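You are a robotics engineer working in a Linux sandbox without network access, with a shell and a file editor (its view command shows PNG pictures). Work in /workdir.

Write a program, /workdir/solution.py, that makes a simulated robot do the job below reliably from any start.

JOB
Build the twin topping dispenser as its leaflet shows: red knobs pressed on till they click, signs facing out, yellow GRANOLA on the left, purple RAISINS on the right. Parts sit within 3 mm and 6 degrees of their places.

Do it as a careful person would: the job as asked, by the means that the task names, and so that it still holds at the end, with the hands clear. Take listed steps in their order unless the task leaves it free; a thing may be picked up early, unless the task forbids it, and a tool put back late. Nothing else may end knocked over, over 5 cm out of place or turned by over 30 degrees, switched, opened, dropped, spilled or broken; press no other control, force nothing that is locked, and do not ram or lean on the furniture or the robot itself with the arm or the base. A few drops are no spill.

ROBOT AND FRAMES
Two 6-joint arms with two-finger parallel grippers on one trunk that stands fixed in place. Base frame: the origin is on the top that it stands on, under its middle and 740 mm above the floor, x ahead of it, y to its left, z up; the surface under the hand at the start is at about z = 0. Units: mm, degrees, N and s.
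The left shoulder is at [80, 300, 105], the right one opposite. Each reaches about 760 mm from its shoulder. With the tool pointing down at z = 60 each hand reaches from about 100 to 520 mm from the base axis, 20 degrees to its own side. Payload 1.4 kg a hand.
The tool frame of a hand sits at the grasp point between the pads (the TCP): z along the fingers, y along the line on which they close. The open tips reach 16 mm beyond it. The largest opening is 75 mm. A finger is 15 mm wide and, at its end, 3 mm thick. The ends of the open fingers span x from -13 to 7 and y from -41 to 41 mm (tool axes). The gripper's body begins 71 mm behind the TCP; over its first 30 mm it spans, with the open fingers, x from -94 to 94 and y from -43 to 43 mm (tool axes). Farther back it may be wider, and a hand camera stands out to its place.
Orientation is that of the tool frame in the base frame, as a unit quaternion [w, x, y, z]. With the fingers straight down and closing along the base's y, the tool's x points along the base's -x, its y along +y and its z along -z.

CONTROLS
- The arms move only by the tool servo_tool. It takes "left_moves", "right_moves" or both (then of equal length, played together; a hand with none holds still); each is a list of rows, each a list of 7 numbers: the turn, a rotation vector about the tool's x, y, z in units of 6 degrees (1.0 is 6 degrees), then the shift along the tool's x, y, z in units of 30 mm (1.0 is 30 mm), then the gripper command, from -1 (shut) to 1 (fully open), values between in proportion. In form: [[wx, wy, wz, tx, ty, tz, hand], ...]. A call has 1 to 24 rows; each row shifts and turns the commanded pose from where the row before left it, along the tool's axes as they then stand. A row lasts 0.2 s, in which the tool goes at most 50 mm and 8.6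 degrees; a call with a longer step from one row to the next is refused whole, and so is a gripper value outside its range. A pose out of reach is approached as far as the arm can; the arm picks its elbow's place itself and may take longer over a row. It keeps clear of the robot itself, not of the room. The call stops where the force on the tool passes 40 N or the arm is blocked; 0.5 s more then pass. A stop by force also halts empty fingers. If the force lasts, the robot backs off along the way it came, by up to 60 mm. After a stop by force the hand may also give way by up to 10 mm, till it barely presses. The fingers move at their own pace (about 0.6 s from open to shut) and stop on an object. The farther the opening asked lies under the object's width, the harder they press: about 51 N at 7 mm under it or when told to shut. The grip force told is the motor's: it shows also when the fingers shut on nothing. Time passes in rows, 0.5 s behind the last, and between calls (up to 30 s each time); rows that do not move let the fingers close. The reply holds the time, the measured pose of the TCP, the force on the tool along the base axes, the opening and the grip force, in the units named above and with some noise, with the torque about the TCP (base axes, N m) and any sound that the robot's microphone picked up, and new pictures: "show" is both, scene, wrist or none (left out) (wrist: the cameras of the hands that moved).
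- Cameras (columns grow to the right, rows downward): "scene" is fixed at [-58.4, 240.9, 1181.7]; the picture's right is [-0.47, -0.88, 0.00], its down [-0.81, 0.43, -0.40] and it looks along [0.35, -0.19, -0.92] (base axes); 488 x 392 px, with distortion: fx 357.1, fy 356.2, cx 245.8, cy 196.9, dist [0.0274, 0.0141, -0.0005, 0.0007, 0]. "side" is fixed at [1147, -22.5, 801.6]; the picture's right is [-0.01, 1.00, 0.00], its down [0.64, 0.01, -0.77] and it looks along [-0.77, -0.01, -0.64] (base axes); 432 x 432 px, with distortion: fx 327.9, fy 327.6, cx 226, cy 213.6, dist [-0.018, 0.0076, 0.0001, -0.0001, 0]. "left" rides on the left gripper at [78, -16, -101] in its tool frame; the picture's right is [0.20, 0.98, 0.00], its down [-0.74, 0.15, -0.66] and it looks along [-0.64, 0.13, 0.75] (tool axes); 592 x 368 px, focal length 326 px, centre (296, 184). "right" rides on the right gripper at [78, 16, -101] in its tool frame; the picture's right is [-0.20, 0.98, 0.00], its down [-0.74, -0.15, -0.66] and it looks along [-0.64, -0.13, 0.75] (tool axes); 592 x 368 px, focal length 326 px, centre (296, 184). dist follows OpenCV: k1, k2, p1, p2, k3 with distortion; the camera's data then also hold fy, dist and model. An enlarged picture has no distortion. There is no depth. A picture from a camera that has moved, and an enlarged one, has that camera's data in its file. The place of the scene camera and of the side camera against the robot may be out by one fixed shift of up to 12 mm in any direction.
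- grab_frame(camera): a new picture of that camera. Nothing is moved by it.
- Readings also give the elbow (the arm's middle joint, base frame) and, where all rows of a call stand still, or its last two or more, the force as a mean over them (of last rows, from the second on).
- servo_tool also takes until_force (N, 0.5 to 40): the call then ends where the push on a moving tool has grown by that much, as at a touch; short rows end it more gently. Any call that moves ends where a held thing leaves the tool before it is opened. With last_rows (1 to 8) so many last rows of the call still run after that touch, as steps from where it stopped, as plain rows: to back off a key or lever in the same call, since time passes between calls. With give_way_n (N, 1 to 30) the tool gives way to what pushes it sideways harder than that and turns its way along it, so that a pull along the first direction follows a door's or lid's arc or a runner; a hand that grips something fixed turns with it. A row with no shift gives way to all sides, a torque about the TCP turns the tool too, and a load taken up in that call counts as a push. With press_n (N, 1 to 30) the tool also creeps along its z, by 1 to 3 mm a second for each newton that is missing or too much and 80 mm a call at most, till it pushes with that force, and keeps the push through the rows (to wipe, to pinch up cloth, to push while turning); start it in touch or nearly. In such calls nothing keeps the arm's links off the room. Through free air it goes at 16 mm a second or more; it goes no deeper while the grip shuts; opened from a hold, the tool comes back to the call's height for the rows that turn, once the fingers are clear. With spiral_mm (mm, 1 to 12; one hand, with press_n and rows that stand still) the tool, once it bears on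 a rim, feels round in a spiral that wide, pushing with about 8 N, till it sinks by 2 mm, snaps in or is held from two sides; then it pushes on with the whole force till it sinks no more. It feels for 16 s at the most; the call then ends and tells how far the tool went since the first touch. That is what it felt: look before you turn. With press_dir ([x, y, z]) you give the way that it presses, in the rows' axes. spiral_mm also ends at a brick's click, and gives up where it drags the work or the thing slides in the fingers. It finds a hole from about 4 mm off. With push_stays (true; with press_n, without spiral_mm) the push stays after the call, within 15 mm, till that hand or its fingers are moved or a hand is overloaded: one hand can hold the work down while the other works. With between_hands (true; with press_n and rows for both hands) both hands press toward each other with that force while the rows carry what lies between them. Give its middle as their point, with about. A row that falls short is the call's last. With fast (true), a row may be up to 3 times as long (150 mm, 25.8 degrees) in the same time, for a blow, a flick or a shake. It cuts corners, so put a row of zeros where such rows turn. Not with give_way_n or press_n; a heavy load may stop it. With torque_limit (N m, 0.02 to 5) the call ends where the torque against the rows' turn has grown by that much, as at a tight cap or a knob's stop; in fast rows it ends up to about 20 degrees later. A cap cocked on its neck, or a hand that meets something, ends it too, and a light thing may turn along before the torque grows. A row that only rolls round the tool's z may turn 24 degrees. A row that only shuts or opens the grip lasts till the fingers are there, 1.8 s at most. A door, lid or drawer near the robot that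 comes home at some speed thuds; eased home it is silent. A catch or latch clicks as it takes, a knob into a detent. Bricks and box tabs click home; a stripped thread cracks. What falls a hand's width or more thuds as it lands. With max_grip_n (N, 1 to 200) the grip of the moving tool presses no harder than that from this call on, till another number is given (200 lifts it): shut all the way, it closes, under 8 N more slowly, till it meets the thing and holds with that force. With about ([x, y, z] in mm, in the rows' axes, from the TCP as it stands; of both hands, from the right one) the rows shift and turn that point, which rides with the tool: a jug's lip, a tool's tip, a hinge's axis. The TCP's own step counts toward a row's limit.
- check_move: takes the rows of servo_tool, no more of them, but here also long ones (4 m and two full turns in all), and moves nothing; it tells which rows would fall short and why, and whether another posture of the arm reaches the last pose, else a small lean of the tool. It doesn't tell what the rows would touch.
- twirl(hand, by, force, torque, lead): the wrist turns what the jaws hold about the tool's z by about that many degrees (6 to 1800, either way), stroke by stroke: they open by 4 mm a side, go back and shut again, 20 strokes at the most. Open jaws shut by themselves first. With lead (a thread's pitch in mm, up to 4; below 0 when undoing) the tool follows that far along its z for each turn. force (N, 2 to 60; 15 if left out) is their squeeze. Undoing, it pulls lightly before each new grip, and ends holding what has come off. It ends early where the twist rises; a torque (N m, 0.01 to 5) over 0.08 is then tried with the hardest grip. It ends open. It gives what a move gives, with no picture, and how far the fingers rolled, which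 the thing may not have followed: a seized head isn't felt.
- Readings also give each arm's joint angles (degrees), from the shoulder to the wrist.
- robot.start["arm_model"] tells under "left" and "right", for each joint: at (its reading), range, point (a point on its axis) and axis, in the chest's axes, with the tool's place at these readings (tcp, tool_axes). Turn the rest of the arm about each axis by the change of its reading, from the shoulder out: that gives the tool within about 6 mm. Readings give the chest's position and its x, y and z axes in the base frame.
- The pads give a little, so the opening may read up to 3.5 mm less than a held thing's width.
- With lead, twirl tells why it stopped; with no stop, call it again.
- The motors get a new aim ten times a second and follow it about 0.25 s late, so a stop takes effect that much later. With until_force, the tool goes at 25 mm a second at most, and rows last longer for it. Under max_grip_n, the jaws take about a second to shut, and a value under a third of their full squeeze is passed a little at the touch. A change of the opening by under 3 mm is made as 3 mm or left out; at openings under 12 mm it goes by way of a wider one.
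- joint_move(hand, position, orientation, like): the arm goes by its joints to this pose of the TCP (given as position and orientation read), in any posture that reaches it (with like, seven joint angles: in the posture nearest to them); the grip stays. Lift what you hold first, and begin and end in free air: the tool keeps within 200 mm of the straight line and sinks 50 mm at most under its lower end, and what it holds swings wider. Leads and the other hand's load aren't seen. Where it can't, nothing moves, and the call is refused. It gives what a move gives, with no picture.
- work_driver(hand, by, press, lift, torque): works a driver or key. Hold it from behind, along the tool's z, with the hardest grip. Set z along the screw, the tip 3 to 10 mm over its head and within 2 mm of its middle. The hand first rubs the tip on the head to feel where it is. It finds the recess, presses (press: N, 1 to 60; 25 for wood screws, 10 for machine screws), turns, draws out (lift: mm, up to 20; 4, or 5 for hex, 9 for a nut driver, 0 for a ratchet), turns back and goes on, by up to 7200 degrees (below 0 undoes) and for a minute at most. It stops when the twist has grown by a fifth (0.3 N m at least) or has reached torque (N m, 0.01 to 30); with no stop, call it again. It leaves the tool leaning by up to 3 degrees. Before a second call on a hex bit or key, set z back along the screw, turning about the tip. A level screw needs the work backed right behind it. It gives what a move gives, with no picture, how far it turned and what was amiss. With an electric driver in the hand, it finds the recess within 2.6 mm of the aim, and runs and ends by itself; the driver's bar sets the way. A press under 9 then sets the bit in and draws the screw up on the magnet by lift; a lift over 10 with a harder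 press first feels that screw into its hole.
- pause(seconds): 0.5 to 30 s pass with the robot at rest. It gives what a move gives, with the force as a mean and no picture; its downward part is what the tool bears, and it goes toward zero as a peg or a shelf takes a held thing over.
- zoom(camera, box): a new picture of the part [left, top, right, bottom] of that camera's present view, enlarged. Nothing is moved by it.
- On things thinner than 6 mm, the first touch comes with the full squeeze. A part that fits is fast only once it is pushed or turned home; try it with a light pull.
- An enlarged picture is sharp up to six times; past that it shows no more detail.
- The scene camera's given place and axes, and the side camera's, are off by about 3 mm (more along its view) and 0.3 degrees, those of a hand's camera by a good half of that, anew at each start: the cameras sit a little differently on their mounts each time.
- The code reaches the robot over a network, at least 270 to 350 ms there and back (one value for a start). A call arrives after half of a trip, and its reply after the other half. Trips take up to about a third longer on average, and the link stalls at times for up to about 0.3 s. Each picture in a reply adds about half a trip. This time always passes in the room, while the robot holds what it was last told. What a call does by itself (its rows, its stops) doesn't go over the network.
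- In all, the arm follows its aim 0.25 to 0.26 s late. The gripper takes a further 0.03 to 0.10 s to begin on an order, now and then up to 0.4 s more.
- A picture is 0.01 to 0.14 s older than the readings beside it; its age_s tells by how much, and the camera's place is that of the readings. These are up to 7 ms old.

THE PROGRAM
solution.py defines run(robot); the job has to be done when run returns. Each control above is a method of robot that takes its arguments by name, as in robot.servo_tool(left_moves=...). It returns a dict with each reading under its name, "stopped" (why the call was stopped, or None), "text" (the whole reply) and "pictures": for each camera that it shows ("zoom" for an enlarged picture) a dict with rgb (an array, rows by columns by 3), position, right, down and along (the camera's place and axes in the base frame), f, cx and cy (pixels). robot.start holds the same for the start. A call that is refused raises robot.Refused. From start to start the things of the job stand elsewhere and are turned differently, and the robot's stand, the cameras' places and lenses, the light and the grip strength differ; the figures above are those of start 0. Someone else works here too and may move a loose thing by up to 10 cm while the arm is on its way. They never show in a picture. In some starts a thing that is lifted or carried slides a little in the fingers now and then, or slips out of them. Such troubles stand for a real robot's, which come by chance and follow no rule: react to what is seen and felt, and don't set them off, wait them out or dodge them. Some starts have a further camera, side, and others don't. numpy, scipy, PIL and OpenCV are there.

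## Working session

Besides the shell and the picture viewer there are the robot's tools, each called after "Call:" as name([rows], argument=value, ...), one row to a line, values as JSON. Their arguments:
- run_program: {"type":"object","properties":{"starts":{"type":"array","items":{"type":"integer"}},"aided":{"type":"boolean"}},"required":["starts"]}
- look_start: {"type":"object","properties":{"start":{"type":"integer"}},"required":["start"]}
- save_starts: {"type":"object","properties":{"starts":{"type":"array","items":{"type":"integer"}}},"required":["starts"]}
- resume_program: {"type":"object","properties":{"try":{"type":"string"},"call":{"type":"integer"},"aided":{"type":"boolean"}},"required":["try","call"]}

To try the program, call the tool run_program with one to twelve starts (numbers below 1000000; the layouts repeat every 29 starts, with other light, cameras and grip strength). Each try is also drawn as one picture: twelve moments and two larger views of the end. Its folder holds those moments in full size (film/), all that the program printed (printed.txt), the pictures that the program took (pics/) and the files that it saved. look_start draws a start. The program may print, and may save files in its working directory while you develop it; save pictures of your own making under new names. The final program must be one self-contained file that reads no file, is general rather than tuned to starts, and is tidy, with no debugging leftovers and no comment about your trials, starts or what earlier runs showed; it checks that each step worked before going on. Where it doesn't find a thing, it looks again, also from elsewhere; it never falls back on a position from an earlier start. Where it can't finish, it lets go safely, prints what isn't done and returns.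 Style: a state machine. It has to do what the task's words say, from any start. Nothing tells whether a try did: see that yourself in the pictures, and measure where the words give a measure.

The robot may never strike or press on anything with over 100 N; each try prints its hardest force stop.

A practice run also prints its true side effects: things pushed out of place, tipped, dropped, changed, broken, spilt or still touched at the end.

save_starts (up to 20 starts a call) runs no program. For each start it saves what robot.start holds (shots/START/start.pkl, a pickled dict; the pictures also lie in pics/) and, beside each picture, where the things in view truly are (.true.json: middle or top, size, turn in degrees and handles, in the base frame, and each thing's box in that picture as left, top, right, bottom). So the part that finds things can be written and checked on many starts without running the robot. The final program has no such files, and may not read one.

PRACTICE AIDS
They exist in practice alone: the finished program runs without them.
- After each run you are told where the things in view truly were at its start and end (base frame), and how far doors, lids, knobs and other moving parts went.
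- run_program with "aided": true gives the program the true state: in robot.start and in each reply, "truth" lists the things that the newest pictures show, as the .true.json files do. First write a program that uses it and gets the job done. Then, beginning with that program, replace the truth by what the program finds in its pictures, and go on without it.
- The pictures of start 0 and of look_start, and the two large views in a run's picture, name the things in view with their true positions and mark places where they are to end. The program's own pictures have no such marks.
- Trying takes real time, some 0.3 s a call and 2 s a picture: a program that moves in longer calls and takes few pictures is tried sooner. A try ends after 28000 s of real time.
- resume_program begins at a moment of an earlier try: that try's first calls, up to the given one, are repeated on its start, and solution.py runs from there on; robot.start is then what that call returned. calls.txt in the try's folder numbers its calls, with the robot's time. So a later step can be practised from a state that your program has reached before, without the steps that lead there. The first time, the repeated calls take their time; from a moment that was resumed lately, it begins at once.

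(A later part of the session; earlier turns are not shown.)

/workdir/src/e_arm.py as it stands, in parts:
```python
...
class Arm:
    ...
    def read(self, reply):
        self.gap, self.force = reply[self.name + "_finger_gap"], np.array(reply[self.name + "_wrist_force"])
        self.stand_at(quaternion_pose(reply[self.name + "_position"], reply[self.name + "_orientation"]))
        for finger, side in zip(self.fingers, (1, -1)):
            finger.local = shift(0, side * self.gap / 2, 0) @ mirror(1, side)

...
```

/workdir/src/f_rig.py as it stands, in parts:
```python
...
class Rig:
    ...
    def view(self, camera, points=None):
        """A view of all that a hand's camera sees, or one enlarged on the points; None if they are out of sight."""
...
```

```bash
cd /workdir && cat src/h_plan.py
```

```text
# ---------------------------------------------------------------- room, routes and holds

ROOMY = 45.0
CLUTTER_HEIGHT = 170.0
STAND_OFF = 28.0
LIFT = np.array(downward((20, 10, 5)), float)
VIA_POSTURES = np.array([(-10, 85, 60), (-15, 68, 55), (-25, 55, 45), (10, 55, 55), (-45, 92, 75)], float)


def ball_gaps(balls, others):
    """For each ball, the gap to the nearest of the other balls."""
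    a, b = balls[..., :3], others[..., :3]
    square = (a ** 2).sum(-1)[..., None] - 2 * a @ np.swapaxes(b, -1, -2) + (b ** 2).sum(-1)[..., None, :]
    return (np.sqrt(np.maximum(square, 0)) - others[..., None, :, 3]).min(-1) - balls[..., 3]


def thing_gaps(balls, things):
    """For each ball, the gap to the nearest of the things, up to ROOMY."""
    rows = balls.reshape(-1, 4)
    gap, size = np.full(len(rows), ROOMY), (rows[:, :3] ** 2).sum(1)
    for thing in things:
        middle = thing.middle
        near = np.flatnonzero(size - 2 * rows[:, :3] @ middle + middle @ middle < (thing.shape.radius + ROOMY + rows[:, 3]) ** 2)
        if len(near):
            distance = thing.shape.distance(apply(inv(thing.pose), rows[near, :3]))
            gap[near] = np.minimum(gap[near], distance - rows[near, 3])
    return gap.reshape(balls.shape[:-1])


def skin_balls(shape):
    return np.c_[shape.skin, np.zeros(len(shape.skin))]


def sightlines(eyes, point, size):
    """Balls along the lines from the eyes to a thing of that size at the point."""
    near = point + size * unit(eyes - point)
    centres = near[:, None] + np.linspace(0, 0.93, 18)[:, None] ** 1.5 * (eyes - near)[:, None]
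    return np.concatenate([centres, np.full(centres.shape[:2] + (1,), 8.0)], -1)


def backward(tools, out=Z):
    """The direction in which an open hand comes away from a hold."""
    return unit(out - tools[..., :3, 2])


def lifted(q, via, share):
    """Postures with the shoulder, elbow and wrist bent by a share toward those of a via."""
    return q + share * np.isin(range(6), (1, 2, 3)) * (np.r_[0, via, 0, 0] - q)


def spare(width, letting_go=False):
    """The opening with which a hand comes to or leaves a thing of this width."""
    return np.clip(width + (9 if letting_go else 18), 14, WIDEST)


class Bench:
    """What stands on the table, and how much room that leaves to the arms."""

    def __init__(self, rig):
        self.rig, self.kinds, self.things = rig, make_kinds(), []
        self.random = np.random.default_rng(0)
        self.taboo, self.chart = [], None

    def all(self, name):
        return [t for t in self.things if t.kind.name == name]

    @property
    def stand(self):
        return self.all("stand")[0]

    def map_clutter(self, view):
        """Whatever the view shows besides bare table, the things and the robot may be up to CLUTTER_HEIGHT high."""
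        known = np.uint8(view.sight < 9999)
        own = np.zeros_like(known)
        for thing in self.things:
            outline = view.project(apply(thing.pose, thing.shape.hull))[0]
            cv2.fillConvexPoly(own, cv2.convexHull(outline.round().astype(np.int32)), 1)
        own = cv2.dilate(own, np.ones((13, 13)))
        known = cv2.dilate(known, np.ones((21, 21))) | own
        levels = cv2.GaussianBlur(view.levels(), (0, 0), 1.0)
        slope = np.hypot(cv2.Sobel(levels, -1, 1, 0), cv2.Sobel(levels, -1, 0, 1)).max(2) / 8
        marks, _ = ndimage.label((slope > max(2.2, 7 * view.grain())) & (known == 0))
        busy = cv2.dilate(np.uint8((np.bincount(marks.ravel()) > 25)[marks] & (marks > 0)), np.ones((7, 7)))
        areas, _ = ndimage.label((busy | known) == 0)
        touching = np.bincount(areas[cv2.dilate(own, np.ones((5, 5))) > own], minlength=areas.max() + 1) > 20
        free = np.uint8(touching[areas] & (areas > 0)) | known
        self.chart = view.project, view.f, cv2.distanceTransform(np.pad(free[1:-1, 1:-1], 1), cv2.DIST_L2, 3)

    def clutter_gaps(self, balls):
        """For each ball, how far it is at least from things that aren't known."""
        aside = 130 - np.hypot(balls[..., 0] - 60, np.abs(balls[..., 1]) - 300)
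        if self.chart:
            project, f, distances = self.chart
            pixels, depth = project(balls[..., :3])
            u, v = np.moveaxis(np.clip(pixels, 0, np.array(distances.shape[::-1]) - 1).astype(int), -1, 0)
            aside = np.maximum(aside, distances[v, u] * depth / f)
        return np.maximum(aside, balls[..., 2] - CLUTTER_HEIGHT) - balls[..., 3]

    def body_gaps(self, arm, balls):
        """For each posture, the gap between the arm and the rest of the robot, leaving out the other arm."""
        hand, upper = balls[..., :-LINK_COUNT:3, :], balls[..., -LINK_COUNT:, :][..., :len(LINK_BALLS[1]), :]
        return np.min([ball_gaps(hand, FURNITURE).min(-1), ball_gaps(hand, upper).min(-1) + 15,
                       ball_gaps(balls[..., -LINK_COUNT:, :], MAST).min(-1)], axis=0)

    def room(self, arm, q):
        """For each posture, the least gap around the arm and its load as things now stand."""
        balls = arm.balls(q, arm.opening if arm.load is None else arm.gap)
        other = self.rig.arms[OTHER[arm.name]]
        if arm.load is not None:
            balls = np.concatenate([carry(arm.frames(q)[..., 6, :, :] @ arm.load.local, skin_balls(arm.load.shape)), balls], -2)
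        gaps = np.minimum(thing_gaps(balls, [t for t in self.things if t is not arm.load]), balls[..., 2] - balls[..., 3])
        gaps = np.minimum(gaps, np.maximum(self.clutter_gaps(balls) + 15, 12))
        neighbour = ball_gaps(balls[..., ::2, :], other.balls(other.q, other.gap)[::2]).min(-1) - 15
        return np.min([gaps.min(-1), self.body_gaps(arm, balls), neighbour], axis=0)

    def shortfall(self, arm, corners, ends, margin):
        """By how much a way misses the margin, which may shrink toward the ends to the room that is there."""
        q = np.vstack([corners[0], paced(arm, corners, 20)])
        if leeway(q).min() < min(leeway(q[[0, -1]]).min(), 2) - 0.5:
            return np.inf
        way = np.cumsum(np.r_[0, np.linalg.norm(np.diff(arm.reading_at(q)[:, :3, 3], axis=0), axis=1)])
        need = np.minimum(np.minimum(ends[0] + margin / 200 * way, ends[1] + margin / 200 * (way[-1] - way)) - 2, margin)
        return (need - self.room(arm, q)).max()

    def escape(self, arm, start, room):
        """Grow a tree of small steps out of a tight spot till the way up is free."""
        nodes, parents, needs, tried = [start], [0], [min(room - 1.5, 14)], np.zeros(1)
        for _ in range(60):
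            q = np.array(nodes)
            above = lifted(q, VIA_POSTURES[2], 1)
            worth = np.linalg.norm(q - above, axis=1) - 2 * np.array(needs) + 6 * tried + self.random.normal(0, 2, len(q))
            chosen = np.argsort(worth)[:8]
            k = chosen[0]
            if self.shortfall(arm, [q[k], above[k]], (needs[k] + 2, ROOMY), 14) <= 0:
                corners = [above[k]]
                while k:
                    corners.append(q[k])
                    k = parents[k]
                return corners[::-1]
            tried[chosen] += 1
            source = np.repeat(chosen, 10)
            step = self.random.normal(0, (1.6, 1.6, 2, 3.5, 3.5, 5), (len(source), 6)) + 2 * unit(above - q)[source]
            rooms = self.room(arm, q[source] + np.multiply.outer((0.5, 1), step))
            good = np.flatnonzero((rooms.min(0) > np.array(needs)[source]) & (leeway(q[source] + step) > 1.5))
            nodes += list(q[source[good]] + step[good])
            parents += list(source[good])
            needs += [min(max(needs[source[i]], rooms[1, i] - 5), 14) for i in good]
            tried = np.pad(tried, (0, len(good)))
        raise Setback(f"the {arm.name} arm finds no free way")

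    def route(self, arm, goal, start=None):
        """Corners in joint space that lead the arm to the goal with room to spare."""
        start = arm.goal if start is None else start
        ends = self.room(arm, np.array([start, goal]))
        routes = [[start, goal]]
        for via, a, b in itertools.product(VIA_POSTURES, (0, 0.3, 0.6, 1), (0, 0.3, 0.6, 1)):
            routes += [[start, *(lifted(q, via, share) for q, share in ((start, a), (goal, b)) if share), goal]] * bool(a + b)
        routes.sort(key=lambda corners: np.linalg.norm(np.diff(corners, axis=0), axis=1).sum())
        for corners in routes:
            if self.shortfall(arm, corners, ends, 26) <= 0:
                return corners[1:]
        up, down = self.escape(arm, start, ends[0]), self.escape(arm, goal, ends[1])
        if self.shortfall(arm, [up[-1], down[-1]], (ROOMY, ROOMY), 10) > 0:
            raise Setback(f"the {arm.name} arm finds no free way")
        return up + down[::-1] + [goal]

    def viewpoints(self, arm, point, near, far, size):
        """Postures with room from which the arm's camera sees a thing of that size at the point, and its places."""
        along = unit(self.random.normal(size=(5000, 3)))
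        along = along[(along[:, 2] < -0.12) & (along[:, 2] > -0.95)]
        right = unit(cross(along, self.random.normal(size=along.shape)))
        cameras = np.tile(np.eye(4), (len(along), 1, 1))
        cameras[:, :3] = np.stack([right, cross(along, right), along, point - along * self.random.uniform(near, far, (len(along), 1))], -1)
        q = arm.solve(cameras @ turn(X, -13) @ inv(arm.camera.local))
        index = np.flatnonzero(leeway(q) > 6)[:300]
        index = index[self.room(arm, q[index]) > 35]
        eyes = cameras[index, :3, 3]
        clear = thing_gaps(sightlines(eyes, point, size), self.things).min(1, initial=99) > 0
        return q[index[clear]], eyes[clear]

    def seat(self, kind, station):
        """Where a part belongs, following the part that it sits on."""
        place = self.stand.pose @ shift(STATIONS[station], 0, 0)
        for base in self.all(kind.base):
            if base.station == station:
                own = base.kind.twin(base.pose, place @ base.kind.seat) @ inv(base.kind.seat)
                at = apply(own, kind.seat[:3, 3])
                if base.kind.name != "wheel":
                    place = place @ turn(Z, yaw_of(inv(place) @ own))
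                return moved(place @ kind.seat, at - apply(place, kind.seat[:3, 3]))
        return place @ kind.seat

    def free_spots(self, thing, count=7):
        """Spots on the table, far apart, with room for the thing and a hand."""
        grid = np.array([(x, y, 25, 0) for x in range(100, 561, 20) for y in range(-640, 641, 20)], float)
        others = [t for t in self.things if t is not thing]
        size = 0.8 * thing.shape.radius + norm(thing.shape.middle[:2])
        gap = np.min([thing_gaps(grid + (0, 0, 0, size), others), ball_gaps(grid, FURNITURE) - size - 25,
                      self.clutter_gaps(grid) - size - 10], axis=0)
        spots = []
        worth = np.where(gap > 12, gap, -999)
        while len(spots) < count and worth.max() > -500:
            middle = 1 if len(spots) < 4 else 0.1
            spots.append(grid[np.argmax(worth - middle * 0.25 * np.abs(grid[:, 1]) - 0.1 * np.abs(grid[:, 0] - 300)), :2])
            worth[np.linalg.norm(grid[:, :2] - spots[-1], axis=1) < 90] = -999
        return spots


class Site:
    """A place where a thing may be taken or left. For each arm and hold it tells the cost, and the twin pose of the
    thing and the way that suit best."""

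    def __init__(self, bench, thing, holds, pose=None, station=None):
        kind = thing.kind
        self.bench, self.thing, self.station = bench, thing, station
        self.others = [t for t in bench.things if t is not thing]
        self.pose = pose if station is None else bench.seat(kind, station)
        ways = LIFT if station is None else kind.ways @ bench.stand.pose[:3, :3].T
        self.out = unit(ways[0, -3] - ways[0, -2])
        poses, widths, costs = (np.array(c) for c in zip(*holds))
        twin, way, hold = np.indices((len(kind.symmetry), len(ways), len(holds))).reshape(3, -1)
        tools = self.pose @ kind.symmetry[twin] @ poses[hold]
        extra = 0.5 * costs[hold] + np.array([self.way_cost(w) for w in ways])[way]
        total = np.array([self.rate(arm, tools, widths[hold], ways[way], hold, extra) for arm in bench.rig.arms.values()])
        total = total.reshape(2, -1, len(holds))
        self.cost, best = total.min(1), total.argmin(1)
        self.twin, self.way = kind.symmetry[best // len(ways)], best % len(ways)

    def way_cost(self, way):
        """A high release costs a little; the load has to pass the loose things and start in free air."""
        if self.station is None:
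            return 0.0
        balls = carry(np.array([moved(self.pose, o) for o in np.linspace(way[0], way[1], 5)]), skin_balls(self.thing.shape))
        loose = [t for t in self.others if t.station is None and t is not self.bench.stand]
        gap = min(thing_gaps(balls, loose).min(), thing_gaps(balls[0], self.others).min() + 4,
                  ball_gaps(balls, FURNITURE).min())
        return 0.08 * norm(way[-1]) + (max(15 - gap, 0) / 8) ** 2 if gap > 4 else np.inf

    def rate(self, arm, tools, widths, ways, holds, extra):
        bench, held = self.bench, moved(tools, ways[:, -1])
        index = np.flatnonzero((tools[:, 2, 2] < 0.3) & np.isfinite(extra))
        index = index[leeway(arm.solve(held[index])) > 2]
        away, offsets = backward(tools[index], self.out), ways[index]
        stops = [moved(held[index], d * away) for d in (0, 12, STAND_OFF)] \
            + [moved(tools[index], offset) for offset in (offsets[:, 0], offsets[:, :2].mean(1), offsets[:, 1])]
        q = arm.solve(np.stack(stops, 1))
        least = leeway(q).min(1)
        sight = apply(inv(arm.mount), (self.pose[:3, 3] - tools[index, :3, 3])[:, None] @ tools[index, :3, :3])[:, 0]
        cost = extra[index] + (np.maximum(16 - least, 0) / 9) ** 2 + (q[:, 0, 5] / 130) ** 2 + (q[:, 0, 4] / 110) ** 2 \
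            + 2 * ramp(np.abs(sight[:, 1]) / sight[:, 2].clip(1), 0.4, 0.8) ** 2
        for failed in (posture for who, posture in bench.taboo if who is arm):
            cost += 6 * np.exp(-((q - failed) ** 2).sum(-1).min(1) / 15 ** 2)
        opening = spare(widths[index], self.station is not None)
        keep = least > 2
        for part in (slice(0, 1), slice(1, None)):
            if part.start:
                keep &= best_few(np.where(keep, cost, np.inf), holds[index], 6)
            index, q, cost, opening = index[keep], q[keep], cost[keep], opening[keep]
            balls = arm.balls(q[:, part], np.broadcast_to(opening[:, None], q[:, part].shape[:2]))
            slack = np.minimum(balls[..., 3], 12) / 2
            gap = (thing_gaps(balls, self.others) - slack).min((1, 2), initial=99)
            gap = np.minimum(gap, bench.body_gaps(arm, balls).min(1) - 3)
            floor = (balls[..., 2] - balls[..., 3] - slack).min((1, 2), initial=99)
            own = balls[:, :3 - part.start, :-LINK_COUNT]
            local = apply(inv(self.pose), own[..., :3] - ways[index, -1, None, None])
            fits = (self.thing.shape.distance(local) - own[..., 3]).min((1, 2), initial=99) > 0.7
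            cost += 0.7 * (np.maximum(8 - gap, 0) / 5) ** 2 + 4 * ramp(-bench.clutter_gaps(balls).min((1, 2), initial=99), -8, 30)
            keep = (gap > 0.5) & (floor > 1) & fits
        total = np.full(len(tools), np.inf)
        total[index[keep]] = cost[keep]
        return total


def best_few(cost, groups, count):
    """Which costs are among the lowest few of their group."""
    order = np.lexsort((cost, groups))
    rank = np.arange(len(order)) - np.searchsorted(groups[order], groups[order])
    return (rank < count)[np.argsort(order)]


class Move:
    """One arm takes a thing with one hold at one site and leaves it at another."""

    def __init__(self, cost, source, target, side, number, holds):
        self.cost, self.thing, self.target = cost, target.thing, target
        self.arm = list(target.bench.rig.arms.values())[side]
        self.hold, self.width = holds[number][:2]
        self.twin = target.twin[side, number]
        self.way = LIFT[0] if target.station is None else self.thing.kind.ways[target.way[side, number]]
        if source is not None:
            self.hold = source.twin[side, number] @ self.hold


RELAY_COST = 4.0


def plan_move(bench, thing, station, carrier=None, width=None, patience=6.0):
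    """The first move that brings the thing to its seat, by way of the table if it has to be taken anew."""
    holds = thing.kind.holds if carrier is None else [(inv(thing.local), width, 0.0)]
    source = Site(bench, thing, holds, thing.pose) if carrier is None else None
    taking = source.cost if source else np.array([[0 if arm is carrier else np.inf] for arm in bench.rig.arms.values()])

    def best_move(target, rest):
        total = taking + target.cost[:, :len(taking.T)] + rest
        return Move(total.min(), source, target, *np.unravel_index(total.argmin(), total.shape), holds)

    seat = Site(bench, thing, holds, station=station)
    direct = best_move(seat, 0)
    penalty = RELAY_COST * (1 + thing.relays)
    if direct.cost < patience + penalty - RELAY_COST:
        return direct
    if carrier is not None:
        holds = holds + thing.kind.holds
        seat = Site(bench, thing, holds, station=station)
    relays = []
    for rest in thing.kind.rests:
        period = thing.kind.period(rest)
        relays += [Site(bench, thing, holds, flat(x, y, yaw) @ rest) for x, y in bench.free_spots(thing)
                   for yaw in np.arange(0, period - 1, 45 if period > 180 else 30)]
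    if not relays:
        return direct
    costs = np.array([site.cost.ravel() for site in relays])
    rest = (costs + seat.cost.ravel()).min(1) + penalty
    hops = np.array([(costs + row).min(1) for row in costs]) + penalty
    for _ in range(2):
        rest = np.minimum(rest, (hops + rest).min(1))
    return min([direct] + [best_move(site, value) for site, value in zip(relays, rest)], key=lambda move: move.cost)
```

```bash
cd /workdir && cat src/i_sight.py
```

```text
# ---------------------------------------------------------------- finding things and keeping track of them

TABLE_LOW, TABLE_HIGH = np.array([-60.0, -840.0]), np.array([760.0, 840.0])
ON_TABLE = (0.05, 0.05, 2.5, 2.0, 2.0, 0.05)
SHIFTED = (0.05, 0.05, 7, 7, 7, 0.05)
IN_HAND = (1.2, 2.0, 1.2, 1.0, 0.5, 1.0)
SLID = (1.5, 14, 1.5, 4, 0.5, 5)
SEATED = (0.7, 0.7, 1.5, 1.0, 1.0, 1.0)
ASKEW = (4, 4, 4, 2, 2, 6)
FOUND, PRESENT = 0.72, 0.17
COMPASS = turns(Z, 14)[:, :3, 0]


class Lost(Setback):
    def __init__(self, thing):
        super().__init__(f"the {thing.kind.name} isn't where it was")
        self.thing = thing


def table_points(step):
    """Points of the table that an arm can reach."""
    points = np.mgrid[TABLE_LOW[0]:TABLE_HIGH[0]:step, TABLE_LOW[1]:TABLE_HIGH[1]:step, 0:1].reshape(3, -1).T
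    return points[np.hypot(points[:, 0] - 60, np.abs(points[:, 1]) - 300) < 730]


class Search:
    """Slides a shape's edges and colour over the table as one view shows it, block by block and level by level."""

    LEVEL, BLOCK, RIM = 15.0, 420.0, 270.0

    def __init__(self, view, cell):
        self.view, self.cell, self.layers, self.maps = view, cell, {}, {}
        self.low = TABLE_LOW - self.RIM
        self.grid = np.moveaxis(np.mgrid[tuple(slice(a, b, cell) for a, b in zip(self.low, TABLE_HIGH + 2 * self.RIM))], 0, -1)

    def layer(self, level, channel):
        """Edges of one direction, or one tint, as they would lie at the height of a level."""
        if level not in self.maps:
            pixels, depth = self.view.project(np.dstack([self.grid, np.full(self.grid.shape[:2], level * self.LEVEL)]))
            pixels = np.where(depth[..., None] > 20, pixels, -9).clip(-9, 9999).round().astype(np.int16)
            blocked = cv2.remap(self.view.sight, pixels, None, cv2.INTER_NEAREST) < depth
            self.maps[level] = np.where(blocked[..., None], np.int16(-9), pixels)
        if (level, channel) not in self.layers:
            if isinstance(channel, str):
                colours = cv2.remap(cv2.blur(self.view.rgb, (3, 3)), self.maps[level], None, cv2.INTER_NEAREST)
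                layer = 100 * self.view.likeness(colours, channel) * (self.maps[level][..., 0] >= 0)
            else:
                image = self.view.edge_maps(3 if self.cell < 4 else 5)[channel]
                layer = cv2.remap(image.view(np.uint8), self.maps[level], None, cv2.INTER_NEAREST).view(np.int8)
            self.layers[level, channel] = layer.astype(np.int8)
        return self.layers[level, channel]

    def tally(self, points, channels, count):
        """The mean over the points of their layers, for each shift of them within a block."""
        eye = self.view.camera.pose[:3, 3]
        levels = np.round(points[:, 2] / self.LEVEL).astype(int)
        slid = eye + (points - eye) * ((eye[2] - levels * self.LEVEL) / (eye[2] - points[:, 2]))[:, None]
        cells = np.round((slid[:, :2] - self.low) / self.cell).astype(int) - count // 2
        total = np.zeros((count, count), np.int16)
        for (i, j), level, channel in zip(cells.clip(0, np.array(self.grid.shape[:2]) - count).tolist(), levels.tolist(), channels):
            total += self.layer(level, channel)[i:i + count, j:j + count]
        return total / np.float32(100 * len(points))

    def surroundings(self, node):
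        """Points of the table that are seen just outside a thing's outline."""
        eye, points = self.view.camera.pose[:3, 3], apply(node.pose, node.shape.hull)
        shadow = eye + (points - eye) * (eye[2] / (eye[2] - points[:, 2:]))
        return shadow[np.argmax(COMPASS @ shadow.T, axis=1)] + 9 * COMPASS

    def candidates(self, kind, rests):
        """Likely poses, the best first."""
        shape, view, found = kind.shape, self.view, []
        size = min(self.BLOCK, 0.4 * view.camera.pose[2, 3])
        count = int(size / self.cell) + 2
        middles = np.unique((table_points(40)[view.shows(table_points(40)), :2] - TABLE_LOW) // size, axis=0)
        for (x, y), rest in itertools.product(TABLE_LOW + (middles + 0.5) * size, rests):
            period = kind.period(rest)
            yaws = np.linspace(0, period, int(np.radians(period) * shape.radius / (2.0 * self.cell)) + 1, endpoint=False)
            best, best_yaw = np.full((count, count), -1, np.float32), np.zeros((count, count))
            for yaw in yaws if period > 20 else [0]:
                node = Node(flat(x, y, yaw) @ rest, shape=shape)
                index = facing_edges(view, node, shape.radius * view.f / (9 * norm(view.camera.pose[:3, 3] - (x, y, 0))))
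                eye = apply(inv(node.pose), view.camera.pose[:3, 3])
                index = index[~shape.hides(eye, shape.points[index] + 0.3 * shape.out[index])]
                if len(index) < 8:
                    continue
                points, _, normal, _ = edge_geometry(view, node, index[np.argsort(shape.rank[index])[:90]])
                inside, around = apply(node.pose, shape.inner[:14]), self.surroundings(node)
                variety = min(0.4 + 4 * np.linalg.eigvalsh(normal.T @ normal / len(normal))[0], 1)
                score = variety * self.tally(points, direction_bins(normal).tolist(), count) \
                    + 0.35 * (self.tally(inside, [shape.tint] * 14, count) - self.tally(around, [shape.tint] * 14, count))
                best_yaw[score > best] = yaw
                best = np.maximum(best, score)
            peaks = (best == ndimage.maximum_filter(best, int(shape.radius / self.cell / 2) + 3)) & (best > 0.15)
            found += [(best[i, j], flat(x + (i - count // 2) * self.cell, y + (j - count // 2) * self.cell, best_yaw[i, j]) @ rest)
                      for i, j in np.argwhere(peaks)]
        return sorted(found, key=lambda pair: -pair[0])


class Sight:
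    """Fits the things on the bench to what the cameras show."""

    def __init__(self, bench):
        self.bench, self.rig, self.belief = bench, bench.rig, bench.rig.belief

    def hiders(self, but=None):
        return [t for t in self.bench.things if t is not but] + [f for arm in self.rig.arms.values() for f in arm.fingers]

    def missing(self):
        return [name for name, count in STOCK.items() if len(self.bench.all(name)) < count]

    def trial(self, views, kind, pose, spread, about, but=None):
        """A thing of that kind near a pose, with the cameras as they are: its node and how well it fits."""
        belief, node = Belief(), Node(pose, shape=kind.shape)
        belief.doubt(node, spread, about=about)
        fit = Fit(belief, views, [node], self.hiders(but))
        fit.align(views[0], [node])
        fit.refine()
        return node, fit.support[node] * min(fit.seen[node] / 20, 1)

    def find(self, view, tumbled=False):
        """Add what the view shows of the missing things."""
        searches = {}
        for name in self.missing():
            kind = self.bench.kinds[name]
            if name == "rack":
                signs = [t for t in self.bench.things if t.kind.name in SIGNS and t.parent is None]
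                poses = [(0.5, sign.pose @ shift(0, y, -4)) for sign in signs for y in (-26, 26)]
            else:
                cell = 6.0 if kind.shape.radius > 120 else 3.0
                poses = searches.setdefault(cell, Search(view, cell)).candidates(kind, kind.rests if tumbled else [kind.delivered])
            rated = [self.rate(view, kind, *pair) for pair in [p for p in poses[:60] if self.has_room(kind, p[1])][:7]]
            for worth, pose in sorted(rated, key=lambda pair: -pair[0]):
                if worth > FOUND * (0.8 if name == "hopper" else 1) and name in self.missing() and self.has_room(kind, pose):
                    self.bench.things.append(Thing(kind, pose))
                    self.belief.doubt(self.bench.things[-1], ON_TABLE, about=shift(pose[:3, 3]))

    def rate(self, view, kind, score, pose):
        node, support = max((self.trial([view], kind, pose @ look, (0.05, 0.05, 3, 3, 3, 0.05), shift(pose[:3, 3]))
                             for look in [np.eye(4), *kind.lookalikes]), key=lambda pair: pair[1])
        tint = view.tint_of(node, self.hiders())
        return (score + support) * (0.3 + 0.7 * ramp(tint, 0.1, 0.6 if kind.shape.tint in HUES else 0.3)), node.pose

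    def has_room(self, kind, pose):
        balls, middle = carry(pose, skin_balls(kind.shape)), apply(pose, kind.shape.middle)
        others = [t for t in self.bench.things if not {kind.name, t.kind.name} <= {"rack", *SIGNS}]
        inside = [np.all(np.abs(apply(inv(t.pose), middle) - t.shape.middle) < (t.shape.upper - t.shape.lower) / 2)
                  for t in others if t.kind.name not in ("stand", "pan")]
        return not any(inside) and thing_gaps(balls, others).min() > -0.5 and ball_gaps(balls, FURNITURE).min() > -25

    def fit(self, views):
        fit = Fit(self.belief, views, self.bench.things, self.hiders())
        for view in views:
            fit.align(view, self.bench.things)
        return fit.refine((10, 5, 3))

    def doubts(self, thing):
        """The frame in which a thing may have moved, by how much it usually has, and by how much at worst."""
        if thing.parent is None:
            return shift(thing.pose[:3, 3]), ON_TABLE, SHIFTED
        if thing.station is None:
            return thing.parent.pose @ shift(PAD), IN_HAND, SLID
        return shift(thing.middle), SEATED, ASKEW

    def unsettle(self, thing):
        about, usual, _ = self.doubts(thing)
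        self.belief.doubt(thing, usual, about=about)

    def study(self, views, suspect=None):
        """Fit all things to the views. The suspect may have been shifted, or be the other way round."""
        for thing in self.bench.things:
            about, usual, _ = self.doubts(thing)
            self.belief.doubt(thing, np.multiply(usual, 0.2 if usual is IN_HAND else 0.04), 1.0, about)
        fit = self.fit(views)
        if suspect is not None:
            about, _, worst = self.doubts(suspect)
            looks = [np.eye(4)] + (suspect.kind.lookalikes if suspect.parent is None else [])
            node, support = max((self.trial(views, suspect.kind, suspect.pose @ look, worst, about, suspect) for look in looks),
                                key=lambda pair: pair[1])
            way, angle = apart(node.pose, suspect.pose)
            if support > 1.06 * fit.support[suspect] + 0.01 and (way > 1.5 or angle > 2):
                change = inv(suspect.pose) @ node.pose
                fit.undo()
                suspect.local = suspect.local @ change
                self.unsettle(suspect)
                fit = self.fit(views)
        return fit

    def look(self, thing, arm, afar=False):
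        """Look at a thing with an arm's camera and, if wanted or needed, with the others that see it."""
        views = [self.rig.view(arm.name)]
        points = apply(thing.pose, thing.shape.skin)
        if afar or len(visible_edges(views[0], thing, self.hiders(), 7)) < 25:
            frame = np.vstack([points, thing.middle + 48 * np.vstack([np.eye(3), -np.eye(3)])])
            shares = {c: self.rig.sees(c, points) for c in self.rig.cameras if c != arm.name}
            views += [self.rig.view(c, frame) for c in sorted(shares, key=lambda c: -shares[c])[:2] if shares[c] > 0.3]
        fit = self.study([view for view in views if view], thing)
        lost = [t for t in self.bench.things if fit.seen[t] > (15 if t is thing else 60) and fit.support[t] < PRESENT]
        if lost:
            fit.undo()
            raise Lost(lost[0] if thing not in lost else thing)
        fit.accept()
        return fit
```

```bash
cd /workdir && cat src/j_job.py tools/harness.py tools/dev.py tools/mk.sh tools/lib.py tools/t7.py
```

```text
# ---------------------------------------------------------------- the job

ASIDE = np.array([135.0, 12, 35, 10, 0, 0])
HOME = np.array([60.0, -15, 68, 55, 0, 0])


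def outward(arm, q):
    return q * (SIDE[arm.name], 1, 1, 1, 1, 1)


class Job:
    """The state machine: each state does one step, checks it and gives the state that comes next."""

    def __init__(self, robot):
        self.rig = Rig(robot)
        self.bench = Bench(self.rig)
        self.sight = Sight(self.bench)
        self.arms = list(self.rig.arms.values())
        self.state, self.move, self.station = self.wake, None, None
        self.calibrated, self.setbacks = False, 0

    def step(self):
        try:
            self.state = self.state()
        except Setback as setback:
            print(f"{self.state.__name__}: {setback}")
            self.trouble, self.state = setback, self.recover

    # -------- ways of moving

    def other(self, arm):
        return self.rig.arms[OTHER[arm.name]]

    def make_way(self, arm, postures):
        """Send the other arm home if it stands where this one has to go."""
        other = self.other(arm)
        balls = arm.balls(np.array(postures), WIDEST).reshape(-1, 4)
        for retreat in (HOME, ASIDE):
            if ball_gaps(balls, other.balls(other.q, other.gap)).min() < 55:
                self.travel(other, outward(other, retreat))

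    def route(self, arm, goal):
        try:
            return self.bench.route(arm, goal)
        except Setback:
            other = self.other(arm)
            self.rig.move({other: self.bench.route(other, outward(other, HOME))})
            return self.bench.route(arm, goal)

    def travel(self, arm, goal):
        self.rig.move({arm: self.route(arm, goal)})

    def posture(self, arm, tool):
        q = arm.solve(tool)
        if leeway(q) < 0:
            raise Setback(f"the {arm.name} arm doesn't reach")
        return q

    def arrive(self, arm, tool, check):
        """Travel to a pose, stopping a hand's width short of it to check that nothing has moved."""
        path = np.vstack([arm.goal, paced(arm, [arm.goal, *self.route(arm, self.posture(arm, tool))], 10)])
        left = np.linalg.norm(arm.frames(path)[:, 6, :3, 3] - tool[:3, 3], axis=1)
        stop = max(np.flatnonzero(left > 70), default=0)
        if stop:
            self.rig.move({arm: path[1:stop + 1]})
            self.rig.settle(arm, 3, 1)
        before = {t: t.pose for t in self.bench.things if t is not arm.load}
        check()
        if any(apart(pose, t.pose)[0] > 8 or apart(pose, t.pose)[1] > 10 for t, pose in before.items()):
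            return False
        self.rig.move({arm: path[stop + 1:]}, 18)
        return True

    def watch(self, arm, postures, point, size):
        """Let the other arm look at a point from across this arm's own line of sight."""
        other = self.other(arm)
        busy = arm.balls(np.array(postures), arm.gap)
        own_eye = (arm.frames(postures[-1])[6] @ arm.camera.local)[:3, 3]
        q, eyes = self.bench.viewpoints(other, point, 260, 720, size)
        if self.rig.sees(other.name, point + 30 * np.vstack([np.eye(3), -np.eye(3)])) > 0.9 \
                and thing_gaps(sightlines(other.camera.pose[None, :3, 3], point, size), self.bench.things).min() > 0:
            q, eyes = np.vstack([q, other.goal]), np.vstack([eyes, other.camera.pose[:3, 3]])
        if len(q):
            balls = other.balls(q, other.gap)
            apart_by = ball_gaps(balls[:, ::3], busy.reshape(-1, 4)[::3]).min(1)
            hidden = ball_gaps(sightlines(eyes, point, 10), busy[-1]).min(1) < 0
            lines = unit(eyes - point)
            cost = 2.5 * (lines @ unit(own_eye - point)) ** 2 + 1.5 * np.abs(lines[:, 2] - 0.35) + 3 * hidden \
                + np.linalg.norm(eyes - point, axis=1) / 700 + np.minimum(np.linalg.norm(q - other.goal, axis=1) / 40, 0.8) \
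                + np.linalg.norm(q - other.goal, axis=1) / 300 + np.maximum(200 - SIDE[other.name] * balls[:, 0, 1], 0) / 200
            cost[apart_by < 90] = np.inf
            if np.isfinite(cost.min()) and norm(q[cost.argmin()] - other.goal) > 0.1:
                self.travel(other, q[cost.argmin()])
        self.make_way(arm, postures)

    # -------- finding the parts

    def wake(self):
        self.rig.move({arm: [lifted(arm.q, VIA_POSTURES[0], 1), outward(arm, HOME), outward(arm, ASIDE)] for arm in self.arms})
        return self.survey

    def survey(self):
        for arm in self.arms:
            if norm(arm.goal - outward(arm, ASIDE)) > 1:
                self.travel(arm, outward(arm, ASIDE))
        points = table_points(40)
        view = self.rig.panorama("scene", np.vstack([points, points[points[:, 0] > 500] + 260 * Z]), 0.8)
        if self.bench.things:
            fit = self.sight.study([view])
            fit.undo()
            self.bench.things = [t for t in self.bench.things if t.parent or fit.seen[t] < 12 or fit.support[t] > 0.3]
        self.sight.find(view)
        self.sight.study([view]).accept()
        self.bench.map_clutter(view)
        if self.sight.missing():
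            print("missing", self.sight.missing())
        return self.choose if self.calibrated else self.calibrate

    def calibrate(self):
        """Each arm learns where its hand truly is by looking at the things from postures that differ widely."""
        for arm in self.arms:
            near = sorted(self.bench.things, key=lambda t: norm(t.middle - arm.shoulder[:3, 3] - 250 * X))[:8]
            point, done = np.mean([t.middle for t in near], axis=0), []
            postures, eyes = self.bench.viewpoints(arm, point, 300, 520, 100)
            postures = postures[arm.balls(postures, WIDEST)[:, :-LINK_COUNT, 2].min(1) > 190]
            for _ in range(8):
                spread = [np.linalg.norm(postures - q, axis=1) for q in done] or [-np.linalg.norm(postures - lifted(postures, VIA_POSTURES[0], 1) * (1, 1, 1, 1, 0, 0), axis=1)]
                best = np.argmax(np.min(spread, axis=0))
                self.travel(arm, postures[best])
                fit = self.sight.study([self.rig.view(arm.name)])
                if sum(fit.support[t] * fit.seen[t] for t in fit.things) > 0.3 * sum(fit.seen.values()) + 20:
                    fit.accept()
                    done.append(postures[best])
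                else:
                    fit.undo()
                postures = np.delete(postures, best, 0)
                if len(done) == 4:
                    break
            self.travel(arm, outward(arm, HOME))
        self.calibrated = True
        return self.choose

    # -------- bringing a part

    def open_seats(self):
        """The kinds and stations of the first step that isn't done."""
        for step in STEPS:
            seats = [(name, k) for k, name in enumerate(step) if not any(t.station == k for t in self.bench.all(name))]
            if seats:
                return seats
        return []

    def choose(self):
        seats = self.open_seats()
        if not seats:
            return self.finish
        moves = {(thing, station): plan_move(self.bench, thing, station)
                 for name, station in seats for thing in self.bench.all(name) if thing.station is None}
        if not moves:
            raise Setback(f"no {seats[0][0]} is to be seen")

        def total(pair):
            later = [m.cost for (t, s), m in moves.items() if t is not pair[0] and s != pair[1]]
            return min(moves[pair].cost, 999) + 0.99 * min(later + [99]) - 0.5 * pair[0].relays * (len(moves) > 1)

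        thing, self.station = min(moves, key=total)
        self.move = moves[thing, self.station]
        if not np.isfinite(self.move.cost):
            raise Setback(f"no hand can bring the {thing.kind.name}")
        return self.approach

    def approach(self):
        arm, thing = self.move.arm, self.move.thing
        tool = thing.pose @ self.move.hold
        self.make_way(arm, [self.posture(arm, tool)])
        arm.opening = float(spare(self.move.width))
        if not self.arrive(arm, moved(tool, STAND_OFF * backward(tool)), lambda: self.sight.look(thing, arm)):
            return self.choose
        self.rig.settle(arm, 2, 1)
        self.sight.look(thing, arm)
        way, angle = apart(tool, thing.pose @ self.move.hold)
        return self.grasp if way < 10 and angle < 10 else self.choose

    def grasp(self):
        arm, thing, hold = self.move.arm, self.move.thing, self.move.hold
        tool = thing.pose @ hold
        self.rig.line(arm, moved(tool, 16 * backward(tool)))
        self.rig.line(arm, tool)
        if norm(arm.lag()[3:]) > 6:
            raise Setback("the fingers met something")
        self.rig.settle(arm, 1.0, 2)
        self.rig.grip(arm, 0, max_grip_n=thing.kind.grip)
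        miss = twist(shift(-PAD) @ inv(arm.hand.pose) @ thing.pose @ hold @ shift(PAD)) * (0, 1, 0, 1, 0, 1)
        if abs(arm.gap + 1.5 - self.move.width) > 4:
            raise Setback(f"the fingers shut to {arm.gap} mm")
        arm.load = thing
        thing.ride_on(arm.hand, arm.hand.pose @ shift(PAD) @ untwist(miss) @ shift(-PAD) @ inv(hold))
        self.sight.unsettle(thing)
        self.rig.line(arm, moved(tool, LIFT[0, 0]))
        self.sight.look(thing, arm)
        return self.carry

    def place(self, offset):
        """Where the carried part is to be at an offset of its way."""
        site = self.move.target
        if site.station is None:
            return moved(site.pose @ self.move.twin, offset)
        return moved(self.bench.seat(site.thing.kind, site.station) @ self.move.twin, self.bench.stand.pose[:3, :3] @ offset)

    def tool_at(self, offset):
        return self.place(offset) @ inv(self.move.thing.local)

    def carry(self):
        arm, thing = self.move.arm, self.move.thing
        self.move = plan_move(self.bench, thing, self.station, arm, self.move.width, self.move.cost + 3)
        if not np.isfinite(self.move.cost):
            raise Setback(f"the {thing.kind.name} can't be put down")
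        postures, seated = [self.posture(arm, self.tool_at(offset)) for offset in self.move.way[:-2]], self.move.target.station is not None
        if seated:
            self.watch(arm, postures, self.place(self.move.way[-3])[:3, 3], 0.8 * thing.shape.radius + 25)
        else:
            self.make_way(arm, postures)
        if not self.arrive(arm, self.tool_at(self.move.way[0]), lambda: self.sight.look(thing, arm)):
            return self.carry
        return self.line_up if seated else self.set_down

    def let_go(self, parent, pose):
        arm, thing, out = self.move.arm, self.move.thing, self.move.target.out
        self.rig.grip(arm, spare(self.move.width, True))
        arm.load, thing.station = None, self.move.target.station
        thing.ride_on(parent, pose)
        self.sight.unsettle(thing)
        tool = arm.frames(arm.goal)[6]
        self.rig.line(arm, moved(tool, STAND_OFF * backward(tool, out)))

    def set_down(self):
        arm, thing = self.move.arm, self.move.thing
        self.rig.settle(arm, 1.5, 2)
        self.sight.look(thing, arm)
        self.rig.line(arm, self.tool_at(np.zeros(3)))
        self.rig.settle(arm, 1.0, 1)
        pose = self.place(np.zeros(3))
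        thing.relays += 1
        self.let_go(None, moved(pose, (thing.pose - pose)[:3, 3] * (1, 1, 0)))
        self.sight.look(thing, arm)
        return self.choose

    # -------- putting it in

    def miss(self, offset):
        """How far the carried part is from its way, across it and along it, and how far it is turned."""
        thing, place, out = self.move.thing, self.place(offset), self.move.target.out
        error = thing.pose[:3, 3] - place[:3, 3]
        return norm(error - (error @ out) * out), error @ out, apart(thing.pose, place)[1]

    def line_up(self):
        arm, thing, way = self.move.arm, self.move.thing, self.move.way
        for k, offset in enumerate(way[:-2]):
            within = 0.55 if k == len(way) - 3 else 2.5
            for attempt in range(5):
                self.rig.line(arm, self.tool_at(offset))
                self.rig.settle(arm, max(within, 0.7), 2)
                self.sight.look(thing, arm, afar=True)
                across, along, angle = self.miss(offset)
                if across < within + 0.1 * attempt and abs(along) < 2.5 and angle < 0.6 + within:
                    break
        return self.insert

    def insert(self):
        arm, way = self.move.arm, self.move.way
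        for offset in way[-2:]:
            self.rig.line(arm, self.tool_at(offset), 6)
            if self.miss(offset)[1] > 3:
                self.rig.line(arm, self.tool_at(way[-3]))
                self.setbacks += 1
                if self.setbacks > 5:
                    raise Setback("it doesn't go in")
                return self.line_up
        self.rig.settle(arm, 1.0, 1)
        return self.release

    def release(self):
        arm, thing = self.move.arm, self.move.thing
        self.let_go(self.bench.stand, self.place(np.zeros(3)))
        self.sight.look(thing, arm, afar=True)
        way, angle = apart(thing.pose, self.place(np.zeros(3)))
        print(f"{thing.kind.name} {self.station}: {way:.1f} mm, {angle:.1f} degrees")
        self.setbacks = 0
        return self.choose

    def recover(self):
        return None

    def finish(self):
        for arm in self.arms:
            self.travel(arm, outward(arm, HOME))
        return None


def run(robot):
    job = Job(robot)
    while job.state:
        job.step()

# ---- development harness: logging, overlays, state pickles, resume
import io,os,sys,traceback
_LOG=open('log.txt','w',buffering=1);_T=[0.,0]
def log(*a): _LOG.write('%6.1f c%d '%tuple(_T)+' '.join(x if isinstance(x,str) else np.array2string(np.asarray(x,float),precision=1,suppress_small=True,floatmode='fixed') for x in a)+'\n')
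_print=print
def print(*a): log('PRINT',' '.join(map(str,a)))
_call=Rig.call
def _call2(s,control,**k):
    r=_call(s,control,**k);_T[0]=r.get('t',_T[0]);_T[1]+=1
    if r.get('stopped'): log('STOP',r['stopped'])
    for w in('thud','click','crack','slid','slip'):
        for l in r['text'].split('\n'):
            if w in l and not l.startswith('stopped'): log('HEARD',l[:200]);break
    if control=='servo_tool':
        for h,a in s.arms.items():
            if h+'_moves' in k: _last[h]=len(k[h+'_moves'])
    return r
_last={};Rig.call=_call2
_play=Rig.play
def _play2(s,paths,**k):
    r=_play(s,paths,**k)
    for a,p in paths.items(): log('   mv',a.name[0],'n%d'%len(p),'lag',a.lag(),'F',a.force,'gap %.1f'%a.gap)
    return r
Rig.play=_play2
_study=Sight.study;_n=[0]
def _study2(s,views,suspect=None):
    t0=time.process_time();L=suspect.local if suspect else None
    fit=_study(s,views,suspect);_n[0]+=1
    names={id(c):n for n,c in s.rig.cameras.items()}
    log('  look%d'%_n[0],'+'.join(names[id(v.camera)][:2] for v in views),'%.1fs'%(time.process_time()-t0),*(['d',twist(inv(L)@suspect.local)] if suspect else []),' '.join('%s%s %d/%.2f'%('*'*(t is suspect),t.kind.name[:3],fit.seen[t],fit.support[t]) for t in fit.things if fit.seen[t]>25 or t is suspect))
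    ims=[draw(v,s.bench.things,s.hiders(),gain=1.3,gap=6) for v in views];h=max(i.shape[0] for i in ims)
    cv2.imwrite('look%03d.jpg'%_n[0],np.hstack([np.pad(i,((0,h-i.shape[0]),(0,0),(0,0))) for i in ims]),[1,88])
    return fit
Sight.study=_study2
_pan=Rig.panorama
def _pan2(s,*a):
    v=_pan(s,*a)
    if not os.path.exists('pano.pkl') and _T[1]<30: pickle.dump(dict(pic=png(dict(rgb=v.rgb,f=v.f,cx=v.centre[0]+.5,cy=v.centre[1]+.5)),start=dict(s.robot.start),q={h:a.q for h,a in s.arms.items()}),open('pano.pkl','wb'))
    return v
Rig.panorama=_pan2
_miss=Job.miss
def _miss2(s,o):
    m=_miss(s,o);log('  miss',o,m);return m
Job.miss=_miss2
def save_job(job,path):
    class P(pickle.Pickler):
        def persistent_id(s,o):
            if o is job.rig.robot: return 'robot'
            if isinstance(o,Kind): return 'K'+o.name
            if isinstance(o,Shape): return 'S'+next((n for n,k in job.bench.kinds.items() if k.shape is o),'')
            if isinstance(o,type) and o.__name__ in globals() and globals()[o.__name__] is o: return 'C'+o.__name__
            if o is job.bench.chart and o is not None:
                if _chart[0] is not o:
                    _chart[:]=o,os.path.abspath('chart%d.npz'%_T[1]);v=o[0].__self__;np.savez_compressed(_chart[1],d=o[2].astype(np.uint16),f=v.f,c=v.centre)
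                return 'H'+_chart[1]
    old=job.state;job.state=old.__name__ if old else None;tr=job.__dict__.pop('trouble',None)
    with open(path,'wb') as f: P(f).dump(job.__dict__ and (job,_T[1]))
    job.state=old;job.trouble=tr
_chart=[None,None]
def load_job(robot,path):
    K=make_kinds();F=finger_shape();ch=[]
    class U(pickle.Unpickler):
        def persistent_load(s,i):
            if i=='robot': return robot
            if i[0]=='H': ch.append(i[1:]);return None
            return K[i[1:]] if i[0]=='K' else globals()[i[1:]] if i[0]=='C' else K[i[1:]].shape if i[1:] else F
    job,n=U(open(path,'rb')).load();job.state=getattr(job,job.state) if job.state else None;_T[1]=n
    if ch:
        z=np.load(ch[0]);v=View(dict(rgb=np.zeros((8,8,3),np.uint8),f=float(z['f']),cx=z['c'][0]+.5,cy=z['c'][1]+.5),job.rig.cameras['scene']);job.bench.chart=(v.project,v.f,z['d'].astype(np.float32));_chart[:]=job.bench.chart,ch[0]
    return job
def _reduce(self,protocol): return _new,(type(self),),self.__dict__
def _new(c): return c.__new__(c)
def report(job):
    b=job.bench
    if not b.all('stand'): return
    for t in b.things:
        if t.station is not None:
            N=b.stand.pose@shift(STATIONS[t.station],0,0)@t.kind.seat;P=t.kind.twin(t.pose,N)
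            log('END',t.kind.name,str(t.station),(P[:3,3]-N[:3,3])@b.stand.pose[:3,:3],'%.1f'%apart(P,N)[1])
def run(robot):
    conf=eval(open('/workdir/tools/conf.txt').read())
    resume=conf.get('resume') if robot.start['t']>0 else None
    job=load_job(robot,resume) if resume else Job(robot)
    try:
        if resume and 'experiment' in globals(): return experiment(job)
        while job.state:
            m=job.move;name=job.state.__name__
            log('==',name,*([m.thing.kind.name,m.arm.name,'st %s'%job.station,'relay' if m.target.station is None else '','cost %.1f w %.0f'%(m.cost,m.width),m.way[0],m.way[-1]] if m and name not in('choose','survey','finish') else []),'cpu %.0f'%time.process_time())
            if name in('choose','line_up','carry','release','press','insert'): save_job(job,'job%d.pkl'%_T[1])
            if name=='choose' and job.open_seats() and job.open_seats()[0][0]==conf.get('stop'): break
            job.step()
    except Exception:
        log('CRASH',traceback.format_exc());_print(traceback.format_exc()[-600:])
    save_job(job,'job_end.pkl');report(job)
    _print('placed',sum(t.station is not None for t in job.bench.things),'cpu %.0f'%time.process_time(),'calls',_T[1])

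# ---- development helpers (not in the final program)
import pickle,time
TRUE_KIND={'dispenser stand':'stand','catch pan':'pan','black chute':'chute','wheel housing':'housing','paddle wheel':'wheel','clear hopper':'hopper','granola sign':'granola','raisins sign':'raisins','hopper cover':'cover','red knob':'knob'}
TRUE_OFF={'pan':(0,8.5,0),'wheel':(0,10.5,20.6),'hopper':(0,4,0),'granola':(0,0,4),'raisins':(0,0,4)}
def truth_poses(truth):
    out=[]
    for t in truth:
        k=TRUE_KIND.get(t['name'])
        if k is None: continue
        T=flat(t['centre'][0],t['centre'][1],t['yaw']);out.append((k,T@shift(TRUE_OFF.get(k,(0,0,0)))))
        if k=='granola': out.append(('rack',T@shift(0,26,0)))
    return out
def unpng(p): return dict(p,rgb=cv2.imdecode(p['rgb'],1)) if p['rgb'].ndim<3 else p
def png(p): return dict(p,rgb=cv2.imencode('.png',p['rgb'])[1])
def draw(view,things,hiders=None,scale=1,gain=1.,gap=5):
    im=(255*(view.rgb[...,::-1]/255.)**(1/gain)).astype(np.uint8)
    im=cv2.resize(im,None,fx=scale,fy=scale,interpolation=cv2.INTER_CUBIC if scale>=1 else cv2.INTER_AREA)
    for t in things:
        i=visible_edges(view,t,things if hiders is None else hiders,gap/scale)
        for u,v in (view.project(apply(t.pose,t.shape.points[i]))[0]+.5)*scale:
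            if 0<=u<im.shape[1] and 0<=v<im.shape[0]: im[int(v),int(u)]=(0,255,255) if t.shape.tint else (255,0,255)
    return im
#!/bin/bash
# dev build: tools/mk.sh "conf dict" [experiment.py]
cd /workdir; echo "${1:-{\}}" > tools/conf.txt; cat src/[a-y]_*.py tools/dev.py tools/harness.py $2 > solution.py; python -m py_compile solution.py
# offline lib: exec it.  Loads the src modules plus helpers.
import glob,pickle,time,json,sys,os
for _f in sorted(glob.glob('/workdir/src/[a-y]_*.py')): exec(compile(open(_f).read(),_f,'exec'))
exec(open('/workdir/tools/dev.py').read())
sys.path.insert(0,'/workdir/tools');from mont import mont
np.set_printoptions(precision=2,suppress=True,linewidth=170)
TR=pickle.load(open('/workdir/tools/truth.pkl','rb'))
def start_of(s): return pickle.load(open(f'/workdir/shots/{s}/start.pkl','rb'))
import sys;A=sys.argv[1:]
__name__='x';exec(open('/workdir/tools/t3.py').read())
ims=[]
for f in A:
    d=pickle.load(open(f,'rb'));r=R();r.start=d['start'];rig=Rig(r)
    for h,a in rig.arms.items(): a.stand_at(a.reading_at(d['q'][h]))
    b=Bench(rig);S=Sight(b);v=View(unpng(d['pic']),rig.cameras['scene'],rig.blockers('scene'));S.find(v);S.study([v]).accept();b.map_clutter(v)
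    print(S.missing(),v.grain());im=v.rgb[...,::-1].copy();im[b.chart[2]==0,2]=255;ims.append(cv2.resize(im,None,fx=.4,fy=.4,interpolation=cv2.INTER_AREA))
mont(ims,'v/a.png',3)
```

```bash
cd /workdir && python - <<'E'
import re
p='src/h_plan.py';s=open(p).read()
old=s[s.index("        touching = np.bincount(areas"):s.index("        self.chart = view.project")]
new='''        rim = cv2.dilate(own, np.ones((5, 5))) > own
        touching = np.bincount(areas[rim], minlength=areas.max() + 1) > 20
        blobs, _ = ndimage.label(~(touching[areas] & (areas > 0)) & (known == 0))
        hugging = np.bincount(blobs[rim], minlength=blobs.max() + 1)
        free = np.uint8((np.bincount(blobs.ravel()) < 300 + 14 * hugging)[blobs] | (blobs == 0))
'''
s=s.replace(old,new);open(p,'w').write(s)
E
python tools/t7.py runs/011_start0/pano.pkl runs/011_start1/pano.pkl
```

```text
[] 0.3652540445327759
[] 0.155732199549675
```

View /workdir/v/a.png

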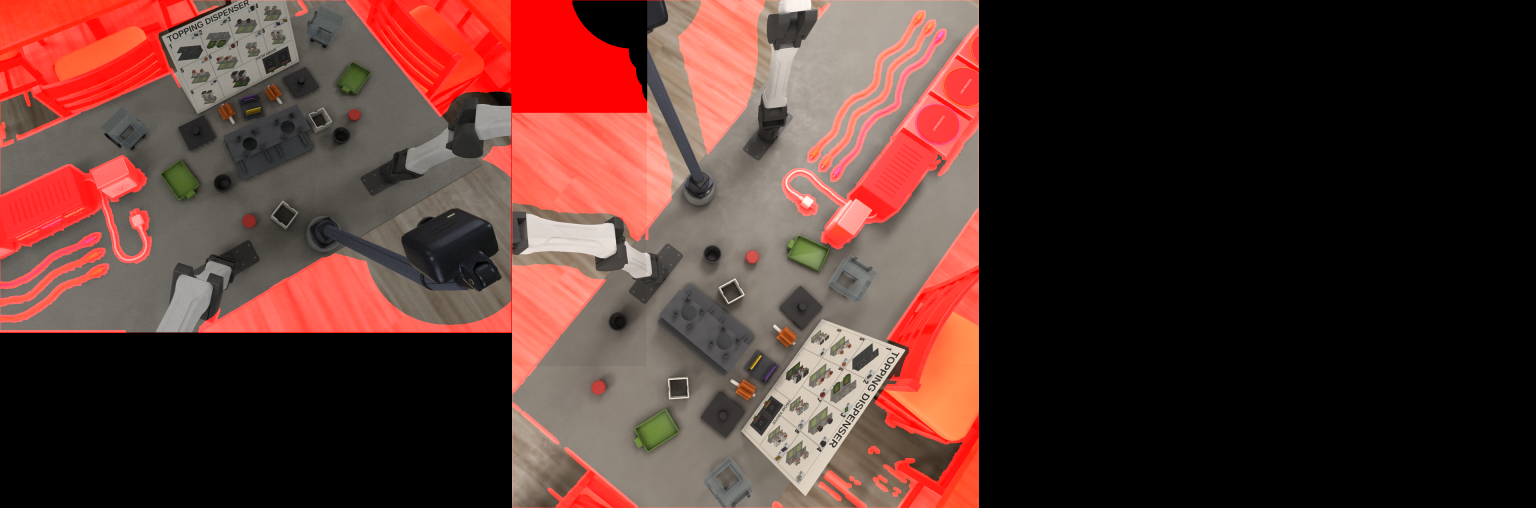

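```bash
cd /workdir && tools/mk.sh "dict(stop='knob')" && wc -l solution.py
```

```text
2153 solution.py
```

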